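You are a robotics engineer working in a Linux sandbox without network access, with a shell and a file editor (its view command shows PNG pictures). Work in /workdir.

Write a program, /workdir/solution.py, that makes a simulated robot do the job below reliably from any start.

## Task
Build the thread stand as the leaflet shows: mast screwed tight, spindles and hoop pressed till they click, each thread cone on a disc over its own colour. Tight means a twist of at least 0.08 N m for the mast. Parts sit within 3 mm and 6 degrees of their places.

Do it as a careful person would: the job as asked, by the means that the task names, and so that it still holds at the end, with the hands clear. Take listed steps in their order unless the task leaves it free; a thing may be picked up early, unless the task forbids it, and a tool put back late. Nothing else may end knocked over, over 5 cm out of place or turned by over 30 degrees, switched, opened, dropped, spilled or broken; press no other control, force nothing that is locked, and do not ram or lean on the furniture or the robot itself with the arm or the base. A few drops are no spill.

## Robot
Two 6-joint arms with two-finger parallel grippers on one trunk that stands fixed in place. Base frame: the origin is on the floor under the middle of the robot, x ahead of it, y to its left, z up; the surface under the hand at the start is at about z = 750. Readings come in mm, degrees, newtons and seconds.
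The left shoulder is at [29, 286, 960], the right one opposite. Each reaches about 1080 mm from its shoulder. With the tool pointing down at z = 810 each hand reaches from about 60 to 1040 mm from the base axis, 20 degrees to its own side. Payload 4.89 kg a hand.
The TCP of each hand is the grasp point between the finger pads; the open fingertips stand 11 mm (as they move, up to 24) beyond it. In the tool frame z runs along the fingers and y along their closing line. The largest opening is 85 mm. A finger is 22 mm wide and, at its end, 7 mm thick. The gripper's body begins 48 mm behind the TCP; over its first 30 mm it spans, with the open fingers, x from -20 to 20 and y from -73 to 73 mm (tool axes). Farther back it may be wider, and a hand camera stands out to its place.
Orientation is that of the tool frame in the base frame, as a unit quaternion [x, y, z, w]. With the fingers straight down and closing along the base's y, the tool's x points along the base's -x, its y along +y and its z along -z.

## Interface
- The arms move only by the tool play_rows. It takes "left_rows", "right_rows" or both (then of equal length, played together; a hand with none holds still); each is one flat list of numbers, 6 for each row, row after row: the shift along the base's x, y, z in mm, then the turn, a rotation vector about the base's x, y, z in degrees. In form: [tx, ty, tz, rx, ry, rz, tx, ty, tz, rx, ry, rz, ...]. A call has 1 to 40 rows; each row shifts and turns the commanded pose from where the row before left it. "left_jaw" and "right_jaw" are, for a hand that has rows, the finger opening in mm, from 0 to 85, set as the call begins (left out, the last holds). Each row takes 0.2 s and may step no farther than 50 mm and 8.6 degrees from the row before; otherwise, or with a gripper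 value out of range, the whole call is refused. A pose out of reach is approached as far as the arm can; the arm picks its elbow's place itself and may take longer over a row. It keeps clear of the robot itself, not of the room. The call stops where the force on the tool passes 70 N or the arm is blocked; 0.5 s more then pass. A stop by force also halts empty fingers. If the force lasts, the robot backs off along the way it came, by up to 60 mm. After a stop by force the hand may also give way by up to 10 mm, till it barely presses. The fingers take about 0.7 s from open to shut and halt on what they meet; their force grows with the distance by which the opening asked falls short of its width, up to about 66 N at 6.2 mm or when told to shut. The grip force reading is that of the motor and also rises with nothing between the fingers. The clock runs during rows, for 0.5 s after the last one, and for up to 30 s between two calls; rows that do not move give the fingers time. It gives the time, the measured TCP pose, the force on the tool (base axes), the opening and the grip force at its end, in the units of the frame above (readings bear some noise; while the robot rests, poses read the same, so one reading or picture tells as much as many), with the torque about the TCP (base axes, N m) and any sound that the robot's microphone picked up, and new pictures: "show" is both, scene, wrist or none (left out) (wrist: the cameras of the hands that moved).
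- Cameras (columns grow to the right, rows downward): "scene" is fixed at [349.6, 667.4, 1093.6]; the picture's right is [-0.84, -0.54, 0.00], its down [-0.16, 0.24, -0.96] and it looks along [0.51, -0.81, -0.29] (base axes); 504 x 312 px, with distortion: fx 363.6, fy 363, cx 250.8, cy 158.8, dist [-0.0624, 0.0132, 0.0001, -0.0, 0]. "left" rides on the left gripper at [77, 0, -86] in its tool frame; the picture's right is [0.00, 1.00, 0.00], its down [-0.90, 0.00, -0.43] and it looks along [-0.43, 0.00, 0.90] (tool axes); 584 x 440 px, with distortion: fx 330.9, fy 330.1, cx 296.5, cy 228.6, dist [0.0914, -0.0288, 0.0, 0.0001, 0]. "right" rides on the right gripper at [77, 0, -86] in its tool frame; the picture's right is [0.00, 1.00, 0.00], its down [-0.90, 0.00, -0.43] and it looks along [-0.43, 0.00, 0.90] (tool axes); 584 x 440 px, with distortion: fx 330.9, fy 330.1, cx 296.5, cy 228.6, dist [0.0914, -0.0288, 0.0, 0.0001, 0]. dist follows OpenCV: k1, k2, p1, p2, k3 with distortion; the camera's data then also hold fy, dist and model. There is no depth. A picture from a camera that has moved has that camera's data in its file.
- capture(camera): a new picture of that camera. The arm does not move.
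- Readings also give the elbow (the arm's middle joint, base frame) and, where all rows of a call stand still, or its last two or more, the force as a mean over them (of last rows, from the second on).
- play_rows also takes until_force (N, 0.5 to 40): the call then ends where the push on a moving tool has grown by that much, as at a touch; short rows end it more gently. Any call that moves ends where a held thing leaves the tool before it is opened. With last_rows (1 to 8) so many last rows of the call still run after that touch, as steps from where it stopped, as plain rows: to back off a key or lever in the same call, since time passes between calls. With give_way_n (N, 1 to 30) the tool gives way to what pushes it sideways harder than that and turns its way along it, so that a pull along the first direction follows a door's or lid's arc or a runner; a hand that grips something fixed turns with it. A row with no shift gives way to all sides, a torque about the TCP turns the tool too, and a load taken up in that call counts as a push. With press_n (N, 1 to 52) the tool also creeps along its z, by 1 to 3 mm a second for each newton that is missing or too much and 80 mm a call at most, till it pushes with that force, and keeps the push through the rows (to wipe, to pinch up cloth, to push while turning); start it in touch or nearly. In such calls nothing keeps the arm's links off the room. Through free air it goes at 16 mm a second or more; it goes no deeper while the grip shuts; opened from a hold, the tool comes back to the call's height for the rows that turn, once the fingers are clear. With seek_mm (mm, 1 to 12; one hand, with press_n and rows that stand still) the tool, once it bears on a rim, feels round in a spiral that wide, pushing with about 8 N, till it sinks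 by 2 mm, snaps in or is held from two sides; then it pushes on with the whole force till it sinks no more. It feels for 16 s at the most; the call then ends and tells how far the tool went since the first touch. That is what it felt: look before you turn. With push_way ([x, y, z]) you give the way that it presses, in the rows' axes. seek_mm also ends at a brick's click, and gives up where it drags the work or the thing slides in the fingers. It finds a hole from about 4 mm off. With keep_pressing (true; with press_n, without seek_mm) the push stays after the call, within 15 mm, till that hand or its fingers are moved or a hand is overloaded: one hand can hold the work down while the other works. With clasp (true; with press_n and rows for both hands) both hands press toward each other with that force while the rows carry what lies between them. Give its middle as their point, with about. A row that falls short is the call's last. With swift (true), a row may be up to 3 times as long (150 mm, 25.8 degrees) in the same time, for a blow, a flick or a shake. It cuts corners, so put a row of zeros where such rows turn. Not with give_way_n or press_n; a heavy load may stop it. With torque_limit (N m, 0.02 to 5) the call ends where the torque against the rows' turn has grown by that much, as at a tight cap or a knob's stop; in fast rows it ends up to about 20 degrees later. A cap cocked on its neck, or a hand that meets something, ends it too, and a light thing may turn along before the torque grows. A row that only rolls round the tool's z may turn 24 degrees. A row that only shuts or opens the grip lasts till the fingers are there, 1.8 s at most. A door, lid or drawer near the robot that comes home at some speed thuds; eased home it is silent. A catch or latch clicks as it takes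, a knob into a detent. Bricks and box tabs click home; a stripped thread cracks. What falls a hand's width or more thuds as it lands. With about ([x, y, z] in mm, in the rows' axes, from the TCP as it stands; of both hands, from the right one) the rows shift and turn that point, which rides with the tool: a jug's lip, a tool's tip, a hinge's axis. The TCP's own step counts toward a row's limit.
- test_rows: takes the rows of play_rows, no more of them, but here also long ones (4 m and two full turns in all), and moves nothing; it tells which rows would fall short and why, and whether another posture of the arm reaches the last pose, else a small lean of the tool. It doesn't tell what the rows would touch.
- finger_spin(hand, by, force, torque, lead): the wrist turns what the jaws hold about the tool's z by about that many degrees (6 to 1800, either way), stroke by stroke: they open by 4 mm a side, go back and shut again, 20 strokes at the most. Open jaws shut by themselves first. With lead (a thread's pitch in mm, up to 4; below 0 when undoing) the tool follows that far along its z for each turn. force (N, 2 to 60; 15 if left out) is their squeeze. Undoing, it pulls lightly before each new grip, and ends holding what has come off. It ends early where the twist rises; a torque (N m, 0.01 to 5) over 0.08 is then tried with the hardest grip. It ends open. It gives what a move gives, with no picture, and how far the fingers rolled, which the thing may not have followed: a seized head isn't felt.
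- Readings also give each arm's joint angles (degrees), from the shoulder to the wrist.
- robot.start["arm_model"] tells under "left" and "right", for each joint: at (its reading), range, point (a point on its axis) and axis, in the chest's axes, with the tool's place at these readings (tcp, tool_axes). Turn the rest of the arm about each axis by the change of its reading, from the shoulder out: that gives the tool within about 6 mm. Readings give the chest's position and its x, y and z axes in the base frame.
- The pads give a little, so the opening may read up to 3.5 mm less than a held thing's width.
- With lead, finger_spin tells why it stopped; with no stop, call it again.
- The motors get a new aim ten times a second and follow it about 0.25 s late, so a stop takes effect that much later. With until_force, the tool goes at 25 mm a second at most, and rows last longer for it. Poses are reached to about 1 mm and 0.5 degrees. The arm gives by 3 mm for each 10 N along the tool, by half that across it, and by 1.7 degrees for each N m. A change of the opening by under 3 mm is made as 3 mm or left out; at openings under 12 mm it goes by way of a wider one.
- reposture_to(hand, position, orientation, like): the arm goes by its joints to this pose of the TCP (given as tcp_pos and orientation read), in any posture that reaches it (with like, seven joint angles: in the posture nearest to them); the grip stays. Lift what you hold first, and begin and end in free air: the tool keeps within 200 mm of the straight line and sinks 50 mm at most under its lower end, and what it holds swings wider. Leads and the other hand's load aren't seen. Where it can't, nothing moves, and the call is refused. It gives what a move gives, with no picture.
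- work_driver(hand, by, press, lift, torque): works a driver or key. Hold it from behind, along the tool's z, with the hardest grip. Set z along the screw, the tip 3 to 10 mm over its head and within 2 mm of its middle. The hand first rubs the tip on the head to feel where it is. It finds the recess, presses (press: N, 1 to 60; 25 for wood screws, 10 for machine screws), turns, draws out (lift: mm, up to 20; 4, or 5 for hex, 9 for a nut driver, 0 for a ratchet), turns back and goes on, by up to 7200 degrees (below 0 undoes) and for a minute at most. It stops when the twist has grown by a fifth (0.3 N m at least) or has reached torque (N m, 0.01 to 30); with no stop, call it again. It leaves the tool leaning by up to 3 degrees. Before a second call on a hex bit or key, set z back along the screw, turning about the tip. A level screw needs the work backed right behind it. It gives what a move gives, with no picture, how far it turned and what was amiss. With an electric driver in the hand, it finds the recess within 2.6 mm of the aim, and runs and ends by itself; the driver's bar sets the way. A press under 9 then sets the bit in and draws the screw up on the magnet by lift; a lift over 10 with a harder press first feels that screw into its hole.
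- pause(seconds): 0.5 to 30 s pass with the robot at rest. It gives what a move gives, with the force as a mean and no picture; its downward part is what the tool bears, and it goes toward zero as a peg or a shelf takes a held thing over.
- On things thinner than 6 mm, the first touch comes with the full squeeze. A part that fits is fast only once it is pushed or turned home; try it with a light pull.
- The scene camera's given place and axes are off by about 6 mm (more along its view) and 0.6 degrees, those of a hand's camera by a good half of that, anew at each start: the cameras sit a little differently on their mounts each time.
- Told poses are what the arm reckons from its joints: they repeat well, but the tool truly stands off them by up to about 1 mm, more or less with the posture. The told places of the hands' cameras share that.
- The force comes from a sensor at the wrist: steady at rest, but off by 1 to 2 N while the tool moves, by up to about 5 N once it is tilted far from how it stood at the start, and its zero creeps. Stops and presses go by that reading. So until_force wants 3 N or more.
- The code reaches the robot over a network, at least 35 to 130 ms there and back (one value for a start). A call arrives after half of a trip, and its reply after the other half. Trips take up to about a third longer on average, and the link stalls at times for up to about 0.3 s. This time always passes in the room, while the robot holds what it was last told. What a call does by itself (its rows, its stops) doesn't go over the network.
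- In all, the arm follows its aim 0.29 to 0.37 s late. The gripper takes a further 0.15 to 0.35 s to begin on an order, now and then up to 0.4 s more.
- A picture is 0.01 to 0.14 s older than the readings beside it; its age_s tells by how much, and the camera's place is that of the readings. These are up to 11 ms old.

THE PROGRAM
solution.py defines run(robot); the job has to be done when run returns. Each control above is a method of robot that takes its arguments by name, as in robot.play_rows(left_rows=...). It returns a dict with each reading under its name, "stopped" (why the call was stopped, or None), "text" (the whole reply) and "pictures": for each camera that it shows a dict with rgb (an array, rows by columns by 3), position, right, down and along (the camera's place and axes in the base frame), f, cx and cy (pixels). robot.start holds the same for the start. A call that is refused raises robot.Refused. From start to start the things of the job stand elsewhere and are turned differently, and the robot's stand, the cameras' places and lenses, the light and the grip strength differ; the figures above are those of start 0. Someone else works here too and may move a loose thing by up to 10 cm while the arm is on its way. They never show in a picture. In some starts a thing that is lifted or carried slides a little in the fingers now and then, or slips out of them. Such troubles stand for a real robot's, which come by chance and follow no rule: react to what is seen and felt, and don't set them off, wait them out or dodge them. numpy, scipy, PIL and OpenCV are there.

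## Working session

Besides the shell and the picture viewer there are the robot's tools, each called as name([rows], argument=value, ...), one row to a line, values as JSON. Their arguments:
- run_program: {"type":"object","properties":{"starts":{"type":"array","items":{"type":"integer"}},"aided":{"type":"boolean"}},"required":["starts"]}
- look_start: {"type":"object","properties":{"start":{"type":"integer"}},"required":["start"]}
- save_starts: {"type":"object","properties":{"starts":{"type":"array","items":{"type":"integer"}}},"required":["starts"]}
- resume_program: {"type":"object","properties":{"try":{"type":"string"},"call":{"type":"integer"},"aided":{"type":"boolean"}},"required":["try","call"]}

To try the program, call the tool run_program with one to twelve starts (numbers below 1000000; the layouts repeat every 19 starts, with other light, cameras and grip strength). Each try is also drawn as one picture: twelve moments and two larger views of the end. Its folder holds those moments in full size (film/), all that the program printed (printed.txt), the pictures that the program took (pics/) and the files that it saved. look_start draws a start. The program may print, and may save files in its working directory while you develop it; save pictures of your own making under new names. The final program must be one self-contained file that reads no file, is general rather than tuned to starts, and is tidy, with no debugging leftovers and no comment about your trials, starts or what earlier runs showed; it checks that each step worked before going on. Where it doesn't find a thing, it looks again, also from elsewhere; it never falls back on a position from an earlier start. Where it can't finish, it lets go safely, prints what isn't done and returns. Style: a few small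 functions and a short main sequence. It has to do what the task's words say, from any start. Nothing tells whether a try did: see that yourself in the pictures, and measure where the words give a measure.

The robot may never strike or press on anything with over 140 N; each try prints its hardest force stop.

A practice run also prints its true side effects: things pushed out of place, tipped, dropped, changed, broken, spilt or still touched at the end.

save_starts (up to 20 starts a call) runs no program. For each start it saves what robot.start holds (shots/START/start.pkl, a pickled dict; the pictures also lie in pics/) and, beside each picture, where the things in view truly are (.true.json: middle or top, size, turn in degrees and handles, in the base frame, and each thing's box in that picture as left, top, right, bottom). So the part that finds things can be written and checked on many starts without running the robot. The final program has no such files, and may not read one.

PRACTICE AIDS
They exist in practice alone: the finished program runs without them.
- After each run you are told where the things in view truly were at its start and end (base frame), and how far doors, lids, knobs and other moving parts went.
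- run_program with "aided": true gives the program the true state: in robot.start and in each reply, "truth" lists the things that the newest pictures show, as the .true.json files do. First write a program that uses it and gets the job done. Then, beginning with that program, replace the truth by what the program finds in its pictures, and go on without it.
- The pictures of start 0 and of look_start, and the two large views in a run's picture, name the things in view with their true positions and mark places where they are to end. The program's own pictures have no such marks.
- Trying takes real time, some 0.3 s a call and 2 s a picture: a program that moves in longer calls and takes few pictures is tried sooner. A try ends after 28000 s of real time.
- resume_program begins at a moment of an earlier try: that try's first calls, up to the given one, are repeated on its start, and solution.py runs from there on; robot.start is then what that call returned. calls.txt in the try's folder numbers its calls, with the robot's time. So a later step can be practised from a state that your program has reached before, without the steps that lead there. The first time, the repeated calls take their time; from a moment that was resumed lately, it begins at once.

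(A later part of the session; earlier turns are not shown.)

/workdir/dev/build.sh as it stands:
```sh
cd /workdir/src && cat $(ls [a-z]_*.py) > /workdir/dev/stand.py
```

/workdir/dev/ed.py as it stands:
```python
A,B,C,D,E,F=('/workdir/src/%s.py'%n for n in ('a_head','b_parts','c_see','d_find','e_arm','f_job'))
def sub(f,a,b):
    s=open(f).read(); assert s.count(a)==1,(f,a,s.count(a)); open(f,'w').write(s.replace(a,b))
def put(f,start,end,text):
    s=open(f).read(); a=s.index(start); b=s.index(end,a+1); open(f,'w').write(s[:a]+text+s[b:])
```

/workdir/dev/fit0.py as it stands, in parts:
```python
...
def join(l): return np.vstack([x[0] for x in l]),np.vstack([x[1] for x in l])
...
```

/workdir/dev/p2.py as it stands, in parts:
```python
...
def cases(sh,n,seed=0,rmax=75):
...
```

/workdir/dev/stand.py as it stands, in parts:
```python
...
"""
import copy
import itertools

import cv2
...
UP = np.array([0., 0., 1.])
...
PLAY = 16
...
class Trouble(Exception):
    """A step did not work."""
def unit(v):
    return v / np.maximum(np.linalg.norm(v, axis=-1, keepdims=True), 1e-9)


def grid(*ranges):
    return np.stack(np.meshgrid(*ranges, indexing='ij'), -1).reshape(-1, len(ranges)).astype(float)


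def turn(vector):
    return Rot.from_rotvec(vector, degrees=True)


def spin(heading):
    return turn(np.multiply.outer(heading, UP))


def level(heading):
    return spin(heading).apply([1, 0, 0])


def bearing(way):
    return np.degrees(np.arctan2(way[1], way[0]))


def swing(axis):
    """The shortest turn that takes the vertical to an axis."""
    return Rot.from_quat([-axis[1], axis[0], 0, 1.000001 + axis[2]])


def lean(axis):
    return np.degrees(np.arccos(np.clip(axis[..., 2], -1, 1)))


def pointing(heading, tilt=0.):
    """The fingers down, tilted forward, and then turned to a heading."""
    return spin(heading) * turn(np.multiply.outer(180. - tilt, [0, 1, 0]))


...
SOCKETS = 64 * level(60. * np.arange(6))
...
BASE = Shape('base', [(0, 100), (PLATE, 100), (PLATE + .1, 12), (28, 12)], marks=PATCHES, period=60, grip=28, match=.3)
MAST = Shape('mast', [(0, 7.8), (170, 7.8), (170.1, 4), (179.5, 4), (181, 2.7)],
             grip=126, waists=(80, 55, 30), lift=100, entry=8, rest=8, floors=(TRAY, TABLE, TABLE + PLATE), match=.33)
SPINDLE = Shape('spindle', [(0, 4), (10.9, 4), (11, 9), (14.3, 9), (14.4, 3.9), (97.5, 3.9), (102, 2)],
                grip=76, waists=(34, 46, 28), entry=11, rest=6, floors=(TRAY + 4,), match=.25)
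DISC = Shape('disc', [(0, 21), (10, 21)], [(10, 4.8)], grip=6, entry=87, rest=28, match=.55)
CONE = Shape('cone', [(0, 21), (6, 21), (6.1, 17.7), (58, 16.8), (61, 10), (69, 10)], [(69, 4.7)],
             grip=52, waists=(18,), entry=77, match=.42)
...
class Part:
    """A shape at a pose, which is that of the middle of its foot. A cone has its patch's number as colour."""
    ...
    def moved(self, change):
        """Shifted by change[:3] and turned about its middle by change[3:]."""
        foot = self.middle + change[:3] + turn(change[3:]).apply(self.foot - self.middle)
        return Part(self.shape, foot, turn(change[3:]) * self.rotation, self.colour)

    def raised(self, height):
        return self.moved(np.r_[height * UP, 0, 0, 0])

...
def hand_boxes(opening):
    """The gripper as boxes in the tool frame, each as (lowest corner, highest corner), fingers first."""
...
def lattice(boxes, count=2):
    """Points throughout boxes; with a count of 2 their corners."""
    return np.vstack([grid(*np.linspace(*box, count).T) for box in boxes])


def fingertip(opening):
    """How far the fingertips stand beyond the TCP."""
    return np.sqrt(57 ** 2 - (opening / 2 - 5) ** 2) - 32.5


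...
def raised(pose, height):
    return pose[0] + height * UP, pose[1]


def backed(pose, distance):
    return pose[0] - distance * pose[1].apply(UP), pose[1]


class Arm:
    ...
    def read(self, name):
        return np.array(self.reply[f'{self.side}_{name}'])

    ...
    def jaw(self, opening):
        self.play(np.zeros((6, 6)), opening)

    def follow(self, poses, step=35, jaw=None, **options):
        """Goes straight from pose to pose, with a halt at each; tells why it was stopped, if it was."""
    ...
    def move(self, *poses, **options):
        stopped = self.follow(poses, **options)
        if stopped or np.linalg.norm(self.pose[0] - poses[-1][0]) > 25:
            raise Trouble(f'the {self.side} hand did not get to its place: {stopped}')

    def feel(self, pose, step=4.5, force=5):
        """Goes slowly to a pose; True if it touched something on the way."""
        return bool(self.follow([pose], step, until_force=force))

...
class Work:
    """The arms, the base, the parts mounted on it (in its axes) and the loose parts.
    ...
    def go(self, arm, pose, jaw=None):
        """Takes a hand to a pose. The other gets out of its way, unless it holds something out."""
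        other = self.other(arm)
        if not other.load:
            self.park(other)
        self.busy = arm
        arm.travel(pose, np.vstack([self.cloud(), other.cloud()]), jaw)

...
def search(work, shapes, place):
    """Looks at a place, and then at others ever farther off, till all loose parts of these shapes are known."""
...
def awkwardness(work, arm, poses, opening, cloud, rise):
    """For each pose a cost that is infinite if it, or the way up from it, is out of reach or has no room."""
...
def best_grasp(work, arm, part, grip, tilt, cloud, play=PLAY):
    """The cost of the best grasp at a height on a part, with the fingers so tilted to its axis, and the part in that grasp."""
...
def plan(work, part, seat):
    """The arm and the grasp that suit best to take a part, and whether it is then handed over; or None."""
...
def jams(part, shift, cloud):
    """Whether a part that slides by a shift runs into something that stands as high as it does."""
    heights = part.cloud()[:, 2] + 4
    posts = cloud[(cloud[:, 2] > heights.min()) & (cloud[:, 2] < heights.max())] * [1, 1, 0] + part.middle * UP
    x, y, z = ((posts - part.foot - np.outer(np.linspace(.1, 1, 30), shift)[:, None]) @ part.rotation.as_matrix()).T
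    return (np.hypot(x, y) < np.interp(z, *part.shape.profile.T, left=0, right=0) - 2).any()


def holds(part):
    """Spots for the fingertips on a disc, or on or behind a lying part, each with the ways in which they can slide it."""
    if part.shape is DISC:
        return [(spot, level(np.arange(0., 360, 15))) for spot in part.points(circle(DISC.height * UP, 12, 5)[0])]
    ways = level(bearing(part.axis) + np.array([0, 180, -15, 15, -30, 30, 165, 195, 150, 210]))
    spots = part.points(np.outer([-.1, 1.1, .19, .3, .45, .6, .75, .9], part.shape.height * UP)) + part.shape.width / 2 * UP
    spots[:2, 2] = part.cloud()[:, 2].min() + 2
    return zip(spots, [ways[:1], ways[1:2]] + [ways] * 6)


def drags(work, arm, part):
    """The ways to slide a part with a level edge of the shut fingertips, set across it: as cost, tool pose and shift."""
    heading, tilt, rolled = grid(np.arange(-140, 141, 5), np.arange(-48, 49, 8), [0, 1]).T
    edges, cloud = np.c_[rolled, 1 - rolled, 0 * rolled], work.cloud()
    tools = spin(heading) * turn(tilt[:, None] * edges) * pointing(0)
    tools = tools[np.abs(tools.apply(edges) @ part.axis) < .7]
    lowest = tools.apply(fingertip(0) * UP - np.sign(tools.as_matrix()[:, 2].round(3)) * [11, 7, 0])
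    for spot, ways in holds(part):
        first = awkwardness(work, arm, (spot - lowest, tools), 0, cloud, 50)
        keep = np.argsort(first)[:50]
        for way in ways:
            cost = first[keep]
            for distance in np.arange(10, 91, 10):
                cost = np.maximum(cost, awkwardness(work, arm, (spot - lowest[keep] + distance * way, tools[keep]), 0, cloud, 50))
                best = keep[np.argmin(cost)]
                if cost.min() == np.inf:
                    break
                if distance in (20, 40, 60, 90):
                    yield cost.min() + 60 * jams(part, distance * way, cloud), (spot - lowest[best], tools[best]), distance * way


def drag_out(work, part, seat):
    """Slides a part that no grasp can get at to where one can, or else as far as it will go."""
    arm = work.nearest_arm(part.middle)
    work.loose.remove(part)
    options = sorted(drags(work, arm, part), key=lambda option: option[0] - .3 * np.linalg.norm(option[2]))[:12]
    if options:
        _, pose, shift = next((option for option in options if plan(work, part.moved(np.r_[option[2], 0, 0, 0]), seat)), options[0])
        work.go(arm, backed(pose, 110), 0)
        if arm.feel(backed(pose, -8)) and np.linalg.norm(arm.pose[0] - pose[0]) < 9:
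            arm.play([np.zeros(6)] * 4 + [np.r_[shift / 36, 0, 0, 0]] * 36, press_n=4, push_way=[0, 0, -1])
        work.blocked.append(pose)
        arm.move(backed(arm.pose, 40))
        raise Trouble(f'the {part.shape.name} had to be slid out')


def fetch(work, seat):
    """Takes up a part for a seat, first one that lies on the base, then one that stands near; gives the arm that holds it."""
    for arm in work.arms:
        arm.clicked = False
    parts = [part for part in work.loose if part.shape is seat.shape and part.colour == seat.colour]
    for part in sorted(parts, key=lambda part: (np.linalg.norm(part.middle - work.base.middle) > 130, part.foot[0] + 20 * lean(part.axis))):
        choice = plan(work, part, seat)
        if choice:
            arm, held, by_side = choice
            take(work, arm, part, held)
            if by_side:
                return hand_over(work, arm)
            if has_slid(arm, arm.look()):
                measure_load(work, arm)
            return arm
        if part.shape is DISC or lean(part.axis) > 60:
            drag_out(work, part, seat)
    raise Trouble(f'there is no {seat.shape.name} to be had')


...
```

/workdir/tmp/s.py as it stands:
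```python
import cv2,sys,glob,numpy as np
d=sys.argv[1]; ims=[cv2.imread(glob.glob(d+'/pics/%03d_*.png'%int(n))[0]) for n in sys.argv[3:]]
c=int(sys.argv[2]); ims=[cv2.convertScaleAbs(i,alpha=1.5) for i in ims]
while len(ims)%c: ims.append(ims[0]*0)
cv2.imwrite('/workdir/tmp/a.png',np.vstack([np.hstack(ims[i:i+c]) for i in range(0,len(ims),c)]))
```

View /workdir/tmp/a.png

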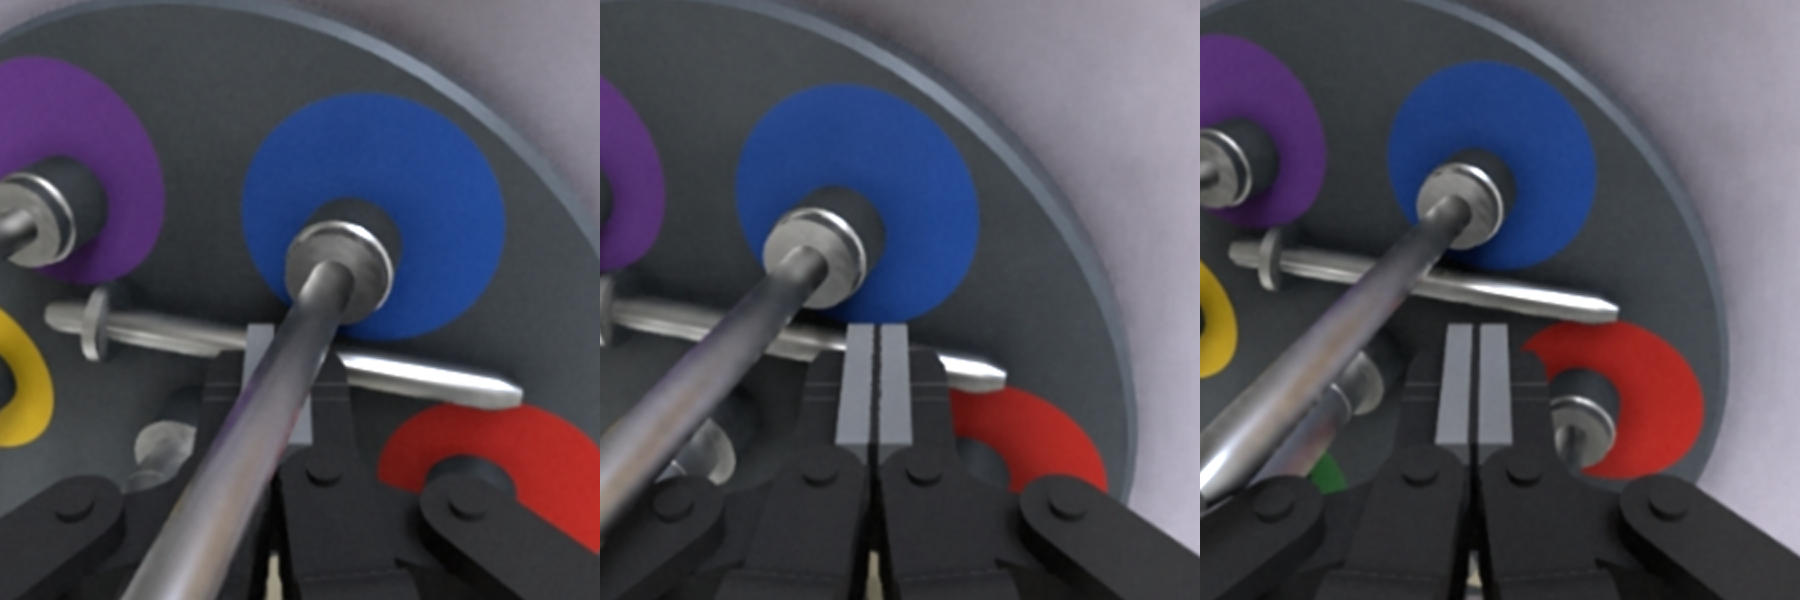

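```bash
cd /workdir; cat > tmp/x.py <<'E'
import glob,re,numpy as np
n=0
for f in sorted(glob.glob('runs/0*/log.txt')):
    L=open(f).read().split('\n'); base=None; t0=None; inj=False; name='?'
    if 'plan ' in ''.join(L) and int(f[5:8])<27: n+=1
    for i,l in enumerate(L):
        m=re.search(r'(?:calibrate|check_base True) base\[(.*?)\]',l)
        if m: base=np.array(m.group(1).split(),float)
        m=re.match(r'plan (\w+?)\d?\[',l)
        if m: name=m.group(1); inj=False; t0=None; done=False; calls=0
        if l.startswith('INJECT') and 'ring' not in l: inj=True
        m=re.match(r'  #\d+ t(\d+) . play (.*?)\[(.*?)\].* w ([\d.]+) ([\d.]+)',l)
        if m and name!='?':
            t=int(m.group(1)); p=np.array(m.group(3).split(),float); calls+=1
            if t0 is None and 'jaw' in m.group(2) and float(m.group(5))>15: t0=t; calls=0; w0=float(m.group(4))
            elif t0 is not None and not done and not inj and 'jaw' not in m.group(2) and ('left the tool' in l or (float(m.group(4))<w0-5)):
                done=True; print(f[5:-8],name,'dt',t-t0,'call',calls,'r%.0f z%.0f'%(np.hypot(*(p-base)[:2]),p[2]),re.search(r'rows=\d+',l).group(0),re.findall(r'row \d+',l)[:1])
            elif t0 is not None and 'jaw' in m.group(2): done=True
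print(n)
E
dev/py tmp/x.py
```

```text
012_start22 mast dt 2 call 1 r217 z968 rows=5 ['row 5']
012_start25 mast dt 4 call 2 r48 z969 rows=17 ['row 6']
013_start30 mast dt 12 call 6 r4 z921 rows=18 ['row 7']
014_start41 disc dt 5 call 2 r195 z1012 rows=28 ['row 13']
017_start58 disc dt 4 call 2 r310 z950 rows=32 ['row 5']
017_start61 spindle dt 10 call 2 r64 z896 rows=28 ['row 27']
017_start64 spindle dt 4 call 2 r71 z894 rows=13 ['row 6']
017_start64 cone dt 2 call 1 r158 z866 rows=5 ['row 5']
017_start67 spindle dt 7 call 2 r65 z946 rows=22 ['row 18']
017_start70 spindle dt 4 call 2 r107 z894 rows=13 ['row 5']
017_start73 disc dt 1 call 1 r310 z826 rows=5 ['row 5']
018_start62 spindle dt 5 call 2 r98 z895 rows=18 ['row 7']
018_start66 cone dt 2 call 1 r252 z866 rows=5 ['row 5']
019_start75 spindle dt 1 call 1 r284 z895 rows=5 ['row 5']
021_start80 mast dt 6 call 2 r1 z946 rows=13 ['row 12']
022_start113 spindle dt 4 call 2 r109 z895 rows=19 ['row 10']
022_start99 mast dt 24 call 14 r120 z947 rows=9 ['row 8']
023_start125 cone dt 3 call 2 r192 z866 rows=4 ['row 4']
023_start131 cone dt 7 call 3 r92 z952 rows=13 ['row 11']
026_start140 mast dt 7 call 3 r1 z946 rows=13 ['row 13']
026_start146 spindle dt 9 call 3 r64 z898 rows=20 ['row 19']
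72
```

```bash
cd /workdir; grep -h "^plan" runs/0{1[4-9],2[0-6]}*/log.txt | grep -v None | sed -E 's/^plan ([a-z]+)[0-9]?.* (t[0-9]+)( side)?.*/\1 \2\3/' | sort | uniq -c | awk '$3!="t0"' | tr '\n' ';'; cat > tmp/x.py <<'E'
import sys; sys.path.insert(0,'/workdir/dev')
from p2 import *
res=[]
for w,p,seat,k,r in cases(SPINDLE,30,int(sys.argv[1]),80):
    cloud=w.cloud(without=p); f=lambda G,T,play=16: any(best_grasp(w,a,p,g,s*t,cloud,play)[0]<np.inf for a in w.arms for g in G for t in T for s in (1,-1))
    a=f([76],[35,45]) or f([34,46,28],[90,75,105,118])
    b=a or f([76,88,96],[45,56])
    c=b or f([26,36,48,58],[62,75,90,105,118,130,140])
    d=c or f([76,88,96],[45,56],8) or f([26,36,48,58],[62,75,90,105,118,130,140],8)
    e=d or f([70,82,96],[62,75,90,105,118],8)
    g=e or f([8],[75,90,105,118,130,140],20)
    res.append((k,r,a,b,c,d,e,g))
res=np.array(res,float); print(res[:,2:].mean(0),[(int(x[0]),int(x[1])) for x in res if not x[-1]])
E
(dev/py tmp/x.py 1 > tmp/p4a.txt 2>&1 &); dev/py tmp/x.py 2; sleep 20; cat tmp/p4a.txt
```

```text
     92 cone t8;      6 cone t90 side;     16 disc t16;      2 disc t25;      2 disc t35;    118 disc t8;      4 hoop t8;      2 mast t105 side;      1 mast t118 side;      1 mast t16;      1 mast t25;      1 mast t45;      1 mast t55;      1 mast t75 side;     13 mast t8;      4 mast t90 side;      1 spindle t118 side;      1 spindle t25;      1 spindle t75 side;      2 spindle t8;     10 spindle t90 side;[0.5  0.5  0.63 0.73 0.87 0.93] [(3, 39), (5, 41)]
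[0.23 0.23 0.4  0.53 0.77 0.87] [(4, 19), (1, 48), (5, 40), (5, 52)]
```

```bash
cd /workdir; mkdir -p old/ctx8; cp src/*.py old/ctx8/; cat > tmp/e.py <<'E'
import sys; sys.path.insert(0,'/workdir/dev')
from ed import *
put(F,"def holds(","def fetch(",'''def holds(part):
    """Where open fingers can pinch a part and shut ones get behind it: as spot, opening and the way to slide it."""
    is_lying = lean(part.axis) > 45 and part.shape is not DISC
    for way in level(bearing(part.axis) + np.arange(0, 360, 180 if is_lying else 30)):
        reach = ((part.cloud() - part.middle) @ way).max()
        yield part.middle - (reach + 14) * way, 0, way
        for share, width in itertools.product(np.arange(-.2, 1.1, .2) if is_lying else [0], {part.shape.width, 2 * part.shape.radius}):
            yield part.middle + share * reach * way, width + PLAY / 2, way


def slides(work, arm, part):
    """The ways to slide a part along what it rests on: as cost, tool pose, opening and shift."""
    heading, tilt, roll = grid(bearing(part.axis) + np.arange(0, 360, 7.5), np.arange(-48, 49, 8), [0, 1]).T
    every = spin(heading) * turn(tilt[:, None] * np.c_[roll, 1 - roll, 0 * roll]) * pointing(0)
    across = every[np.abs(every.apply([0, 1, 0]) @ np.c_[part.axis, UP]).max(1) < .15]
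    cloud, others = work.cloud(), work.cloud(without=part)
    for spot, opening, way in holds(part):
        tools = across if opening else every
        places = spot - fingertip(opening) * tools.apply(UP)
        places[:, 2] = part.cloud()[:, 2].min() + 2 - (tools.as_matrix()[:, 2] @ lattice(hand_boxes(min(opening, part.shape.width))).T).min(1)
        cost = awkwardness(work, arm, (places, tools), opening, cloud, 50)
        keep = np.argsort(cost)[:40]
        cost, places, tools = cost[keep], places[keep], tools[keep]
        for distance in range(10, 81, 10):
            cost = np.maximum(cost, awkwardness(work, arm, (places + distance * way, tools), opening, others, 50))
            best = np.argmin(cost)
            if cost[best] == np.inf:
                break
            if distance > (0 if opening else 20):
                yield cost[best] + 60 * jams(part, distance * way, others) - distance, (places[best], tools[best]), opening, distance * way


def slide_out(work, part, seat):
    """Slides a part that no proper grasp can get at to where one can, or else as far as it will go."""
    options = [(*option, arm) for arm in work.arms for option in slides(work, arm, part)]
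    work.loose.remove(part)
    if options:
        _, pose, opening, shift, arm = min(options, key=lambda option: option[0])
        work.go(arm, backed(pose, 110), opening)
        if not arm.feel(pose):
            arm.jaw(opening and part.shape.width - 10)
            arm.feel((pose[0] + shift, pose[1]), force=12)
            arm.jaw(opening)
        work.blocked.append(pose)
        arm.move(backed(arm.pose, 40))
        raise Trouble(f'the {part.shape.name} had to be slid out')


''')
sub(F,"drag_out(work, part, seat)\n    raise","slide_out(work, part, seat)\n    raise")
E
dev/py tmp/e.py; sh dev/build.sh; cat > dev/p4.py <<'E'
from p2 import *
sh={'spindle':SPINDLE,'disc':DISC,'cone':CONE}[sys.argv[1]]; out=[]
for w,p,seat,k,r in cases(sh,int(sys.argv[2]),int(sys.argv[4]),int(sys.argv[3])):
    t=time.time(); s=''
    for step in range(3):
        w.loose=[p]
        if plan(w,p,seat): s+='.'; break
        D=[o for a in w.arms for o in slides(w,a,p)]
        if not D: s+='X'; break
        d=min(D,key=lambda d:d[0]); j=jams(p,d[3],w.cloud(without=p)); s+='%s%d%s '%('pinch' if d[2] else 'push',round(np.linalg.norm(d[3])),'J'*int(j)); p=p.moved(np.r_[d[3],0,0,0])
    print(s if s=='.' else '[k%d r%d %s %.0fs]'%(k,r,s,time.time()-t),end='',flush=True)
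E
(timeout 550 dev/py dev/p4.py spindle 30 80 1 > tmp/p4a.txt 2>&1 &) ; timeout 550 dev/py dev/p4.py spindle 30 80 2; echo; cat tmp/p4a.txt
```

```text
...[k1 r37 push80 . 3s][k3 r62 pinch80 . 8s][k2 r78 pinch80 . 4s]..[k4 r62 pinch80 . 10s].[k1 r63 push30 pinch40 . 12s][k0 r27 pinch80 . 4s][k2 r38 pinch80 . 5s][k3 r39 pinch80 . 6s].[k2 r65 pinch80 . 6s]..[k5 r41 pinch20 pinch80J . 10s][k2 r48 pinch80 . 6s]....[k4 r35 push30 X 12s][k1 r78 push70 push80 push80  15s][k1 r57 pinch40 . 5s][k5 r62 pinch80 . 10s]..
..[k4 r19 push30J push30J pinch80  11s][k0 r71 pinch80 . 4s][k4 r54 pinch80 . 8s][k5 r65 pinch80 . 6s][k0 r48 pinch80 . 4s][k3 r79 pinch80 . 8s][k5 r61 pinch80 . 4s][k1 r42 pinch80 . 6s][k0 r29 pinch80 . 4s][k5 r66 push40 pinch50 push50  30s].[k5 r79 pinch80 . 11s][k1 r48 pinch40 push80 push80  15s][k4 r62 pinch80 . 7s].
```

```bash
cd /workdir; cat > tmp/e.py <<'E'
import sys; sys.path.insert(0,'/workdir/dev')
from ed import *
put(F,"def slides(","def fetch(",'''def slides(work, arm, part):
    """The ways to slide a part along what it rests on, but not toward the table's edge: as cost, shift, arm, tool pose and opening."""
    heading, tilt, roll = grid(bearing(part.axis) + np.arange(0, 360, 7.5), np.arange(-48, 49, 8), [0, 1]).T
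    every = spin(heading) * turn(tilt[:, None] * np.c_[roll, 1 - roll, 0 * roll]) * pointing(0)
    across = every[np.abs(every.apply([0, 1, 0]) @ np.c_[part.axis, UP]).max(1) < .15]
    cloud, others, floor = work.cloud(), work.cloud(without=part), part.cloud()[:, 2].min()
    for spot, opening, way in holds(part):
        tools = across if opening else every
        places = spot - fingertip(opening) * tools.apply(UP)
        places[:, 2] = floor + 2 - (tools.as_matrix()[:, 2] @ lattice(hand_boxes(min(opening, part.shape.width))).T).min(1)
        cost = awkwardness(work, arm, (places, tools), opening, cloud, 50)
        keep = np.argsort(cost)[:40]
        cost, places, tools = cost[keep], places[keep], tools[keep]
        for shift in np.outer(np.arange(10, 81, 10), way):
            cost = np.maximum(cost, awkwardness(work, arm, (places + shift, tools), opening, others, 50))
            best = np.argmin(cost)
            if cost[best] == np.inf or shift[0] < min(work.base.foot[0] - 85 - part.middle[0], 0):
                break
            if np.linalg.norm(shift) > (15 if opening else 25):
                yield cost[best] + 60 * jams(part, shift, others), shift, arm, (places[best], tools[best]), opening


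def slide_out(work, part, seat):
    """Slides a part that no proper grasp can get at to where one can, or else as far as it will go."""
    @functools.lru_cache(None)
    def helps(*shift):
        return plan(work, part.moved(np.r_[.8 * np.array(shift), 0, 0, 0]), seat)

    options = sorted((option for arm in work.arms for option in slides(work, arm, part)), key=lambda o: o[0] + np.linalg.norm(o[1]) / 5)
    work.loose.remove(part)
    if options:
        farthest = min(options, key=lambda option: option[0] - np.linalg.norm(option[1]))
        _, shift, arm, pose, opening = next((option for option in options if helps(*option[1])), farthest)
        work.go(arm, backed(pose, 110), opening)
        if not arm.feel(pose):
            arm.jaw(opening and part.shape.width - 10)
            arm.feel((pose[0] + shift, pose[1]), force=12)
            arm.jaw(opening)
        work.blocked.append(pose)
        arm.move(backed(arm.pose, 40))
        raise Trouble(f'the {part.shape.name} had to be slid out')


''')
sub(A,"import copy\n","import copy\nimport functools\n")
E
dev/py tmp/e.py; sh dev/build.sh; cat > dev/p4.py <<'E'
from p2 import *
sh={'spindle':SPINDLE,'disc':DISC,'cone':CONE}[sys.argv[1]]; out=[]
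class Stop(Exception): pass
def go(w,arm,pose,opening):
    f=sys._getframe(1).f_locals; raise Stop(f['shift'],opening)
Work.go=go
def solve(w,p,seat):
    s=''
    for step in range(3):
        w.loose=[p]
        if plan(w,p,seat): s+='.'; break
        try: slide_out(w,p,seat); s+='X'; break
        except Stop as e: shift,o=e.args
        j=jams(p,shift,w.cloud(without=p)); s+='%s%d%s '%('pinch' if o else 'push',round(np.linalg.norm(shift)),'J'*int(j)); p=p.moved(np.r_[shift,0,0,0])
    return s
if sys.argv[2]=='0':
    w=Work(R); w.base=Part(BASE,[676.1,-92.7,750],spin(27)); w.layout=np.array([[480,-380],[900,380]])
    w.mounted=[Part(MAST,28*UP)]+[Part(SPINDLE,s+16*UP) for k,s in enumerate(SOCKETS) if k!=4]; seat=Part(SPINDLE,SOCKETS[4]+16*UP)
    for f,a in (([636,-93,775],[.9,.42,-.07]),([634,-79,775],[.89,.44,-.07])): print(solve(w,Part(SPINDLE,f,swing(unit(np.array(a)))),seat))
for w,p,seat,k,r in cases(sh,int(sys.argv[2]),int(sys.argv[4]),int(sys.argv[3])):
    t=time.time(); s=solve(w,p,seat); print(s if s=='.' else '[k%d r%d %s %.0fs]'%(k,r,s,time.time()-t),end='',flush=True)
E
(timeout 500 dev/py dev/p4.py spindle 30 80 1 > tmp/p4a.txt 2>&1 &) ;dev/py dev/p4.py spindle 0 80 2;  timeout 400 dev/py dev/p4.py disc 10 80 2; echo; cat tmp/p4a.txt
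```

```text
push30J pinch60J .
pinch70 .
[k2 r34 X 28s][k4 r76 push30J . 30s][k2 r35 push50J X 44s][k0 r74 pinch20 . 25s][k0 r35 push50J push40J push30J  61s][k4 r38 X 22s].[k1 r45 pinch50J . 21s][k4 r36 X 23s][k3 r36 pinch50J . 24s]
..[k4 r19 push30J push30J pinch20  17s][k0 r71 pinch20 . 7s][k4 r54 pinch20 . 12s][k5 r65 pinch50 . 8s][k0 r48 pinch20 . 4s][k3 r79 pinch20 . 7s][k5 r61 pinch20 . 4s][k1 r42 pinch70 . 7s][k0 r29 pinch40 . 4s][k5 r66 push40 pinch50 push50  28s].[k5 r79 pinch20 . 10s][k1 r48 pinch60J . 6s][k4 r62 pinch30 . 7s].[k1 r33 pinch20 pinch40 . 7s][k5 r40 pinch50 . 8s][k5 r52 pinch40 . 6s][k0 r37 pinch20 pinch30 . 6s]..[k5 r77 pinch20 . 8s][k3 r19 pinch40 . 6s][k0 r35 pinch30 . 4s][k1 r72 pinch20 pinch20 . 10s][k2 r58 pinch40 . 7s].[k4 r63 push80 pinch40 . 9s]
```

```bash
cd /workdir; echo '{"main":"resumed","shapes":["mast","spindle"],"limit":2000}' > dev/conf.json
```

```text
(no output)
```

resume_program(try="024_start1020", call=413, aided=true)

```text
start 1020: the program ran to its end; ended at 2016 s after 240 calls; force stops 0; side effects: none; picture: runs/032_start1020/film.png
truly, at the start (base frame, mm): thread stand base middle [835.0, -102.0, 768.0], turned -91.0 degrees; cone disc middle [644.0, 207.0, 763.0], turned -173.0 degrees; purple thread cone middle [877.0, 150.0, 792.0], turned -90.0 degrees; cone disc middle [650.0, 150.0, 763.0], turned -90.0 degrees; yellow thread cone middle [782.0, 275.0, 789.0], turned -109.0 degrees; cone disc middle [650.0, 82.0, 763.0], turned -90.0 degrees; green thread cone middle [877.0, 82.0, 792.0], turned -90.0 degrees; cone disc middle [722.0, 218.0, 763.0], turned -90.0 degrees; cream thread cone middle [805.0, 82.0, 792.0], turned -90.0 degrees; cone disc middle [722.0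, 150.0, 763.0], turned -90.0 degrees; red thread cone middle [877.0, 218.0, 792.0], turned -90.0 degrees; cone disc middle [722.0, 82.0, 763.0], turned -90.0 degrees; blue thread cone middle [805.0, 150.0, 792.0], turned -90.0 degrees; spindle middle [765.0, -250.0, 813.0], turned -90.0 degrees; spindle middle [765.0, -300.0, 813.0], turned -90.0 degrees; spindle middle [765.0, -350.0, 813.0], turned -90.0 degrees
truly, at the end (base frame, mm): thread stand base middle [675.0, -95.0, 768.0], turned -93.0 degrees; cone disc middle [644.0, 207.0, 763.0], turned -173.0 degrees; purple thread cone middle [877.0, 150.0, 792.0], turned -90.0 degrees; cone disc middle [650.0, 150.0, 763.0], turned -90.0 degrees; yellow thread cone middle [782.0, 275.0, 789.0], turned -109.0 degrees; cone disc middle [650.0, 82.0, 763.0], turned -90.0 degrees; green thread cone middle [877.0, 82.0, 792.0], turned -90.0 degrees; cone disc middle [722.0, 218.0, 763.0], turned -90.0 degrees; cream thread cone middle [805.0, 82.0, 792.0], turned -90.0 degrees; cone disc middle [722.0, 150.0, 763.0], turned -90.0 degrees; red thread cone middle [877.0, 218.0, 792.0], turned -90.0 degrees; cone disc middle [722.0, 82.0, 763.0], turned -90.0 degrees; blue thread cone middle [805.0, 150.0, 792.0], turned -90.0 degrees; spindle middle [679.0, -31.0, 817.0], turned -54.0 degrees; spindle middle [729.0, -130.0, 817.0], turned -113.0 degrees; spindle middle [732.0, -66.0, 817.0], turned 166.0 degrees
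t1373 Trouble: the spindle had to be slid out.
t1464 Trouble: the spindle had to be slid out.
t1560 Trouble: the spindle had to be slid out.
t1669 Trouble: the spindle had to be slid out.
t1767 Trouble: the spindle had to be slid out.
t1869 Trouble: the spindle had to be slid out.
t1971 Trouble: the spindle had to be slid out.
^^^^
  File "/workdir/dev/harness.py", line 27, in play_rows
    return play(**kw)
  File "/workdir/dev/harness.py", line 36, in call
    if r['clock']>CONF.get('limit',3000): raise RuntimeError('cut off')
                                          ^^^^^^^^^^^^^^^^^^^^^^^^^^^^^
RuntimeError: cut off
```

```bash
cd /workdir; dev/keep 032 >/dev/null; grep "^settle_rod\|^plan.*right\|^plan.*left\|^lower\|^PRINT" runs/032_start1020/log.txt | cut -c1-150 | head -24; dev/v 032_start1020 "slid out" 0 6 0 200;  dev/v 032_start1020 "slid out" 1 6 0 200
```

```text
settle_rod spindle[635.9 -93.0 775.5] l94 h-0 err[  3.0 -40.4 -45.3] m0.49[0.29, 0.03, 0.59] axis[0.9, 0.42, -0.07] (5.9s)
PRINT Trouble: the spindle had to be slid out.
settle_rod spindle[651.3 -90.5 774.7] l94 h0 err[  5.7 -21.1 -45.9] m0.45[0.22, 0.19, 0.55] axis[0.65, 0.75, -0.07] (6.5s)
plan spindle[677.6 -60.3 774.7] l94 h0 err[ 32.0   9.1 -45.9] -> right held [44.4  0.0 33.3] t75 side 
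PRINT Trouble: the spindle had to be slid out.
settle_rod spindle[651.3 -92.3 774.1] l94 h2 err[  5.6 -22.9 -46.3] m0.36[0.13, -0.01, 0.47] axis[0.65, 0.75, -0.07] (7.6s)
plan spindle[677.5 -62.1 774.1] l94 h2 err[ 31.8   7.4 -46.3] -> right held [44.4 -0.0 33.6] t75 side 
PRINT Trouble: the spindle had to be slid out.
settle_rod spindle[650.3 -91.1 773.8] l94 h0 err[  5.3 -22.3 -46.4] m0.39[0.17, -0.12, 0.5] axis[0.67, 0.74, -0.06] (7.7s)
plan spindle[677.0 -61.4 773.8] l94 h0 err[ 32.1   7.5 -46.4] -> right held [44.4  0.0 33.7] t75 side (0.5s)
PRINT Trouble: the spindle had to be slid out.
settle_rod spindle[637.9 -74.5 774.0] l94 h-0 err[  1.8 -16.0 -46.1] m0.38[0.09, 0.01, 0.47] axis[0.84, 0.54, -0.06] (7.8s)
plan spindle[685.1 -44.2 774.0] l94 h-0 err[ -4.1  49.3 -46.1] -> right held [44.4  0.0 34.1] t75 side 
PRINT Trouble: the spindle had to be slid out.
settle_rod spindle[638.1 -74.6 774.1] l93 h0 err[  1.9 -15.9 -45.5] m0.40[0.11, 0.1, 0.46] axis[0.84, 0.54, -0.05] (7.4s)
plan spindle[685.1 -44.1 774.1] l93 h0 err[ -4.1  49.6 -45.5] -> right held [44.4  0.0 34.4] t75 side 
PRINT Trouble: the spindle had to be slid out.
settle_rod spindle[641.9 -80.2 774.2] l94 h-0 err[  3.4 -18.5 -46.2] m0.39[0.13, 0.01, 0.51] axis[0.8, 0.6, -0.07] (7.6s)
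plan spindle[680.1 -51.2 774.2] l94 h-0 err[ 41.7  10.5 -46.2] -> right held [44.4  0.0 33.8] t75 side (0.5s)
PRINT Trouble: the spindle had to be slid out.
 #69 t1358 r rows=33 jaw=0.0 [523.9 -104.9 864.2] h-87 l48 F [0.4 -1.3 0.3] w 0.0 25.2 
 #70 t1365 r uf=5 rows=27 [603.6 -99.5 788.9] h-88 l48 F [0.5 -1.0 0.4] w 0.0 25.6 
 #71 t1367 r rows=6 jaw=0.0 [603.6 -99.5 788.9] h-88 l48 F [0.5 -0.9 0.5] w 0.0 25.8 
 #72 t1369 r uf=12 rows=9 [630.8 -87.2 791.2] h-88 l48 F [-3.1 -1.5 2.5] w 0.0 24.4 
 #73 t1371 r rows=6 jaw=0.0 [630.8 -87.2 791.2] h-88 l48 F [-3.1 -1.5 2.4] w 0.0 24.2 
 #74 t1373 r rows=4 [603.1 -88.4 816.6] h-88 l48 F [1.1 -1.2 0.2] w 0.0 25.3 
PRINT Trouble: the spindle had to be slid out.
 #93 t1448 r rows=13 jaw=26.0 [745.9 11.3 898.5] h42 l16 F [-0.1 0.6 0.9] w 26.1 0.0 
 #94 t1454 r uf=5 rows=27 [723.7 -9.1 793.1] h42 l16 F [0.0 0.6 0.6] w 26.1 0.1 
 #95 t1456 r rows=6 jaw=0.0 [723.6 -9.0 793.2] h42 l16 F [0.3 0.4 0.1] w 0.0 26.3 
 #96 t1460 r uf=12 rows=14 [755.1 28.2 792.0] h42 l16 F [-0.4 0.0 0.3] w 0.0 26.4 
 #97 t1463 r rows=6 jaw=26.0 [755.1 28.2 792.0] h42 l16 F [-0.3 0.2 -0.1] w 26.1 0.1 
 #98 t1464 r rows=4 [763.3 35.7 830.3] h42 l16 F [-0.1 0.7 0.0] w 26.1 0.0 
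PRINT Trouble: the spindle had to be slid out.
```

```bash
cd /workdir; cat > tmp/e.py <<'E'
import sys; sys.path.insert(0,'/workdir/dev')
from ed import *
sub(F,"np.arange(-.2, 1.1, .2) if is_lying","np.arange(-.25, .8, .2) if is_lying")
put(F,"""        if not arm.feel(pose):
            arm.jaw(opening and""","        work.blocked.append(pose)\n        arm.move(backed(arm.pose, 40))","""        arm.follow([backed(pose, 5), raised(pose, -8)], 4.5, until_force=4)
        if np.linalg.norm(arm.pose[0] - pose[0]) < 10:
            arm.move(raised(arm.pose, 1.5))
            arm.jaw(opening and part.shape.width - 10)
            arm.feel((arm.pose[0] + shift, pose[1]), force=12)
            arm.jaw(opening)
""")
E
dev/py tmp/e.py; sh dev/build.sh; (timeout 300 dev/py dev/p4.py spindle 30 80 1 > tmp/p4a.txt 2>&1 &) ;dev/py dev/p4.py spindle 0 80 2
```

```text
push30J pinch60J .
push50 pinch30 .
```

resume_program(try="024_start1020", call=413, aided=true)

```text
start 1020: the program ran to its end; ended at 2003 s after 253 calls; force stops 1, the hardest at 76 N; side effects: none; picture: runs/033_start1020/film.png
truly, at the start (base frame, mm): thread stand base middle [835.0, -102.0, 768.0], turned -91.0 degrees; cone disc middle [644.0, 207.0, 763.0], turned -173.0 degrees; purple thread cone middle [877.0, 150.0, 792.0], turned -90.0 degrees; cone disc middle [650.0, 150.0, 763.0], turned -90.0 degrees; yellow thread cone middle [782.0, 275.0, 789.0], turned -109.0 degrees; cone disc middle [650.0, 82.0, 763.0], turned -90.0 degrees; green thread cone middle [877.0, 82.0, 792.0], turned -90.0 degrees; cone disc middle [722.0, 218.0, 763.0], turned -90.0 degrees; cream thread cone middle [805.0, 82.0, 792.0], turned -90.0 degrees; cone disc middle [722.0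, 150.0, 763.0], turned -90.0 degrees; red thread cone middle [877.0, 218.0, 792.0], turned -90.0 degrees; cone disc middle [722.0, 82.0, 763.0], turned -90.0 degrees; blue thread cone middle [805.0, 150.0, 792.0], turned -90.0 degrees; spindle middle [765.0, -250.0, 813.0], turned -90.0 degrees; spindle middle [765.0, -300.0, 813.0], turned -90.0 degrees; spindle middle [765.0, -350.0, 813.0], turned -90.0 degrees
truly, at the end (base frame, mm): thread stand base middle [704.0, -11.0, 768.0], turned -64.0 degrees; cone disc middle [651.0, 251.0, 763.0], turned -180.0 degrees; purple thread cone middle [876.0, 169.0, 792.0], turned -97.0 degrees; cone disc middle [650.0, 194.0, 763.0], turned -97.0 degrees; yellow thread cone middle [788.0, 284.0, 792.0], turned -115.0 degrees; cone disc middle [643.0, 127.0, 763.0], turned -97.0 degrees; green thread cone middle [868.0, 101.0, 792.0], turned -97.0 degrees; cone disc middle [730.0, 254.0, 763.0], turned -97.0 degrees; cream thread cone middle [797.0, 109.0, 792.0], turned -97.0 degrees; cone disc middle [722.0, 186.0, 763.0], turned -97.0 degrees; red thread cone middle [884.0, 236.0, 792.0], turned -97.0 degrees; cone disc middle [714.0, 119.0, 763.0], turned -97.0 degrees; blue thread cone middle [805.0, 177.0, 792.0], turned -97.0 degrees; spindle middle [676.0, 46.0, 817.0], turned -25.0 degrees; spindle middle [768.0, -16.0, 817.0], turned -84.0 degrees; spindle middle [740.0, 42.0, 817.0], turned -165.0 degrees
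t1382 Trouble: the spindle had to be slid out.
t1454 Trouble: the right hand did not get to its place: stopped in row 19 (right hand): the force on the tool passed its limit at 76 N (the readings are from after the stop); the commanded pose is now the measured one.
t1575 Trouble: the spindle had to be slid out.
t1757 Trouble: the spindle had to be slid out.
t1810 Trouble: there is no spindle to be had.
t1881 Trouble: there is no spindle to be had.
t1946 Trouble: there is no spindle to be had.
^^^^
  File "/workdir/dev/harness.py", line 27, in play_rows
    return play(**kw)
  File "/workdir/dev/harness.py", line 36, in call
    if r['clock']>CONF.get('limit',3000): raise RuntimeError('cut off')
                                          ^^^^^^^^^^^^^^^^^^^^^^^^^^^^^
RuntimeError: cut off
```

```bash
cd /workdir; cat tmp/p4a.txt; echo; dev/keep 033 >/dev/null; grep "^settle_rod\|^plan.*right\|^plan.*left\|^lower\|^PRINT" runs/033_start1020/log.txt | cut -c1-150 | head -24; dev/v 033_start1020 "slid out" 0 6 0 200;  dev/v 033_start1020 "slid out" 1 6 0 200
```

```text
..[k4 r19 push30J push30J pinch20  11s][k0 r71 pinch20 . 4s][k4 r54 pinch20 . 7s][k5 r65 pinch50 . 5s][k0 r48 pinch20 . 3s][k3 r79 pinch20 . 7s][k5 r61 pinch20 . 4s][k1 r42 pinch70 . 6s][k0 r29 push40 . 4s][k5 r66 push40 pinch50 push50  25s].[k5 r79 pinch20 . 9s][k1 r48 pinch60J . 5s][k4 r62 pinch30 . 6s].[k1 r33 push30 . 3s][k5 r40 push50 pinch40 push80  23s][k5 r52 push30 push40J . 9s][k0 r37 pinch20 pinch20 pinch20  8s]..[k5 r77 pinch20 . 8s][k3 r19 pinch40 . 6s][k0 r35 push30 . 3s][k1 r72 pinch20 pinch20 . 9s][k2 r58 pinch40 . 6s].[k4 r63 push80 push40 pinch70  13s]
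settle_rod spindle[635.8 -92.9 775.6] l94 h-1 err[  2.8 -40.2 -45.1] m0.48[0.26, 0.1, 0.61] axis[0.9, 0.43, -0.07] (7.7s)
PRINT Trouble: the spindle had to be slid out.
settle_rod spindle[648.9 -87.6 775.1] l94 h-0 err[ 14.2 -31.7 -45.3] m0.47[0.21, 0.22, 0.56] axis[0.87, 0.49, -0.07] (7.5s)
PRINT Trouble: the right hand did not get to its place: stopped in row 19 (right hand): the force on the tool passed its limit at 76 N (the readings a
settle_rod spindle[700.5 305.8 758.6] l89 h-0 err[ 15.2 209.6 -57.3] m0.23[0.24, -0.12, 0.27] axis[-0.18, -0.98, 0.02] (6.6s)
settle_rod spindle[668.9 -16.5 774.5] l94 h1 err[ 24.9 -23.0 -45.9] m0.46[0.12, 0.02, 0.6] axis[0.63, 0.78, -0.07] (7.4s)
PRINT Trouble: the spindle had to be slid out.
settle_rod spindle[ 734.1 -285.0  775.6] l102 h-1 err[ -74.7 -240.3  -51.9] m0.22[0.08, 0.0, 0.18] axis[-0.8, 0.56, -0.21] (6.6s)
settle_rod spindle[ 586.1 -231.2  758.4] l87 h1 err[-131.2 -220.0  -55.9] m0.27[0.47, -0.27, 0.15] axis[0.99, -0.09, 0.05] (6.2s)
settle_rod spindle[746.8 -26.1 875.7] l135 h1 err[11.0  6.5 22.8] m0.10[0.19, -0.04, -0.11] axis[0.63, 0.33, -0.7] (7.6s)
settle_rod spindle[682.9   0.4 774.7] l94 h-0 err[-25.5  -1.6 -45.6] m0.47[0.19, 0.14, 0.58] axis[0.62, 0.78, -0.06] (7.1s)
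PRINT Trouble: the spindle had to be slid out.
settle_rod spindle[668.0 -23.1 774.1] l94 h-3 err[ 22.8 -28.6 -46.3] m0.44[0.08, 0.05, 0.57] axis[0.6, 0.79, -0.07] (7.3s)
PRINT Trouble: there is no spindle to be had.
settle_rod spindle[668.0 -21.6 774.6] l94 h0 err[ 22.5 -26.9 -46.1] m0.54[0.26, 0.04, 0.67] axis[0.6, 0.8, -0.07] (7.3s)
PRINT Trouble: there is no spindle to be had.
settle_rod spindle[668.0 -21.3 774.8] l94 h0 err[ 22.4 -26.6 -45.9] m0.54[0.26, 0.06, 0.66] axis[0.6, 0.8, -0.07] (7.2s)
PRINT Trouble: there is no spindle to be had.
 #70 t1373 r uf=4 rows=31 [605.4 -100.1 783.9] h-87 l48 F [1.2 -1.0 1.1] w 0.0 25.4 ["row 31: touch; the commanded pose now lies on the row's line, as far along as the tool got"]
 #71 t1374 r rows=3 [605.1 -100.2 785.6] h-87 l48 F [0.7 -1.3 0.3] w 0.0 25.9 
 #72 t1376 r rows=6 jaw=0.0 [605.2 -100.1 785.7] h-87 l48 F [0.8 -1.3 0.2] w 0.0 26.1 
 #73 t1379 r uf=12 rows=9 [626.3 -88.0 784.8] h-87 l48 F [-2.6 -0.7 0.2] w 0.0 26.1 ["row 9: touch; the commanded pose now lies on the row's line, as far along as the tool got"]
 #74 t1381 r rows=6 jaw=0.0 [626.2 -88.1 784.7] h-87 l48 F [-2.3 -0.5 0.0] w 0.0 25.7 
 #75 t1382 r rows=4 [597.3 -90.5 811.6] h-87 l48 F [0.8 -1.1 -0.1] w 0.0 25.4 
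PRINT Trouble: the spindle had to be slid out.
 #124 t1565 r uf=4 rows=31 [647.7 -39.1 784.0] h-47 l48 F [0.3 -1.8 0.1] w 0.0 25.6 ["row 31: touch; the commanded pose now lies on the row's line, as far along as the tool got"]
 #125 t1567 r rows=3 [647.3 -39.1 784.8] h-47 l48 F [0.1 -1.5 -0.6] w 0.0 25.9 
 #126 t1569 r rows=6 jaw=0.0 [647.3 -39.1 784.8] h-47 l48 F [0.3 -1.6 -0.8] w 0.0 25.6 
 #127 t1571 r uf=12 rows=9 [666.5 -15.7 785.0] h-47 l48 F [0.4 -2.3 -0.8] w 0.0 25.9 
 #128 t1573 r rows=6 jaw=0.0 [666.6 -15.8 785.1] h-47 l48 F [0.0 -2.4 -0.9] w 0.0 25.1 
 #129 t1575 r rows=4 [644.5 -36.5 812.0] h-47 l48 F [0.5 -1.4 -1.4] w 0.0 25.6 
PRINT Trouble: the spindle had to be slid out.
```

```bash
cd /workdir; dev/v 033_start1020 "did not get" 0 8 4 200
```

```text
#91  #92 t1432 r rows=18 jaw=85.0 [673.0 -124.0 958.6] h70 l4 F [0.0 0.1 0.0] w 85.3 0.0 
#93 settle_rod spindle[648.9 -87.6 775.1] l94 h-0 err[14.2 -31.7 -45.3] m0.47[0.21, 0.22, 0.56] axis[0.87, 0.49, -0.07] (7.5s)
plan spindle[648.9 -87.6 775.1] l94 h-0 err[14.2 -31.7 -45.3] -> None 
plan spindle[628.0 -99.4 775.1] l94 h-0 err[-6.7 -43.4 -45.3] -> None 
plan spindle[621.0 -103.4 775.1] l94 h-0 err[-13.6 -47.4 -45.3] -> None 
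 #94 t1454 r rows=21 jaw=0.0 [710.2 49.7 961.2] h15 l49 F [0.2 1.2 1.5] w 0.0 25.0 ['row 19: the force on the tool passed its limit at 76 N (the readings are from after the stop)']
PRINT Trouble: the right hand did not get to its place: row 19: the force on the tool passed its limit at 76 N (the readings are from after the stop).
 #95 t1456 r rows=6 jaw=16.0 [710.8 48.2 960.2] h15 l49 F [0.2 0.8 1.7] w 15.9 0.1 
 #96 t1458 r rows=6 [654.2 64.3 1006.4] h15 l49 F [0.8 0.4 1.2] w 15.9 0.0 
 #97 t1462 r rows=14 jaw=85.0 [549.8 -92.3 1056.0] h-0 l3 F [0.7 0.3 -0.3] w 85.3 0.0 
#98 
```

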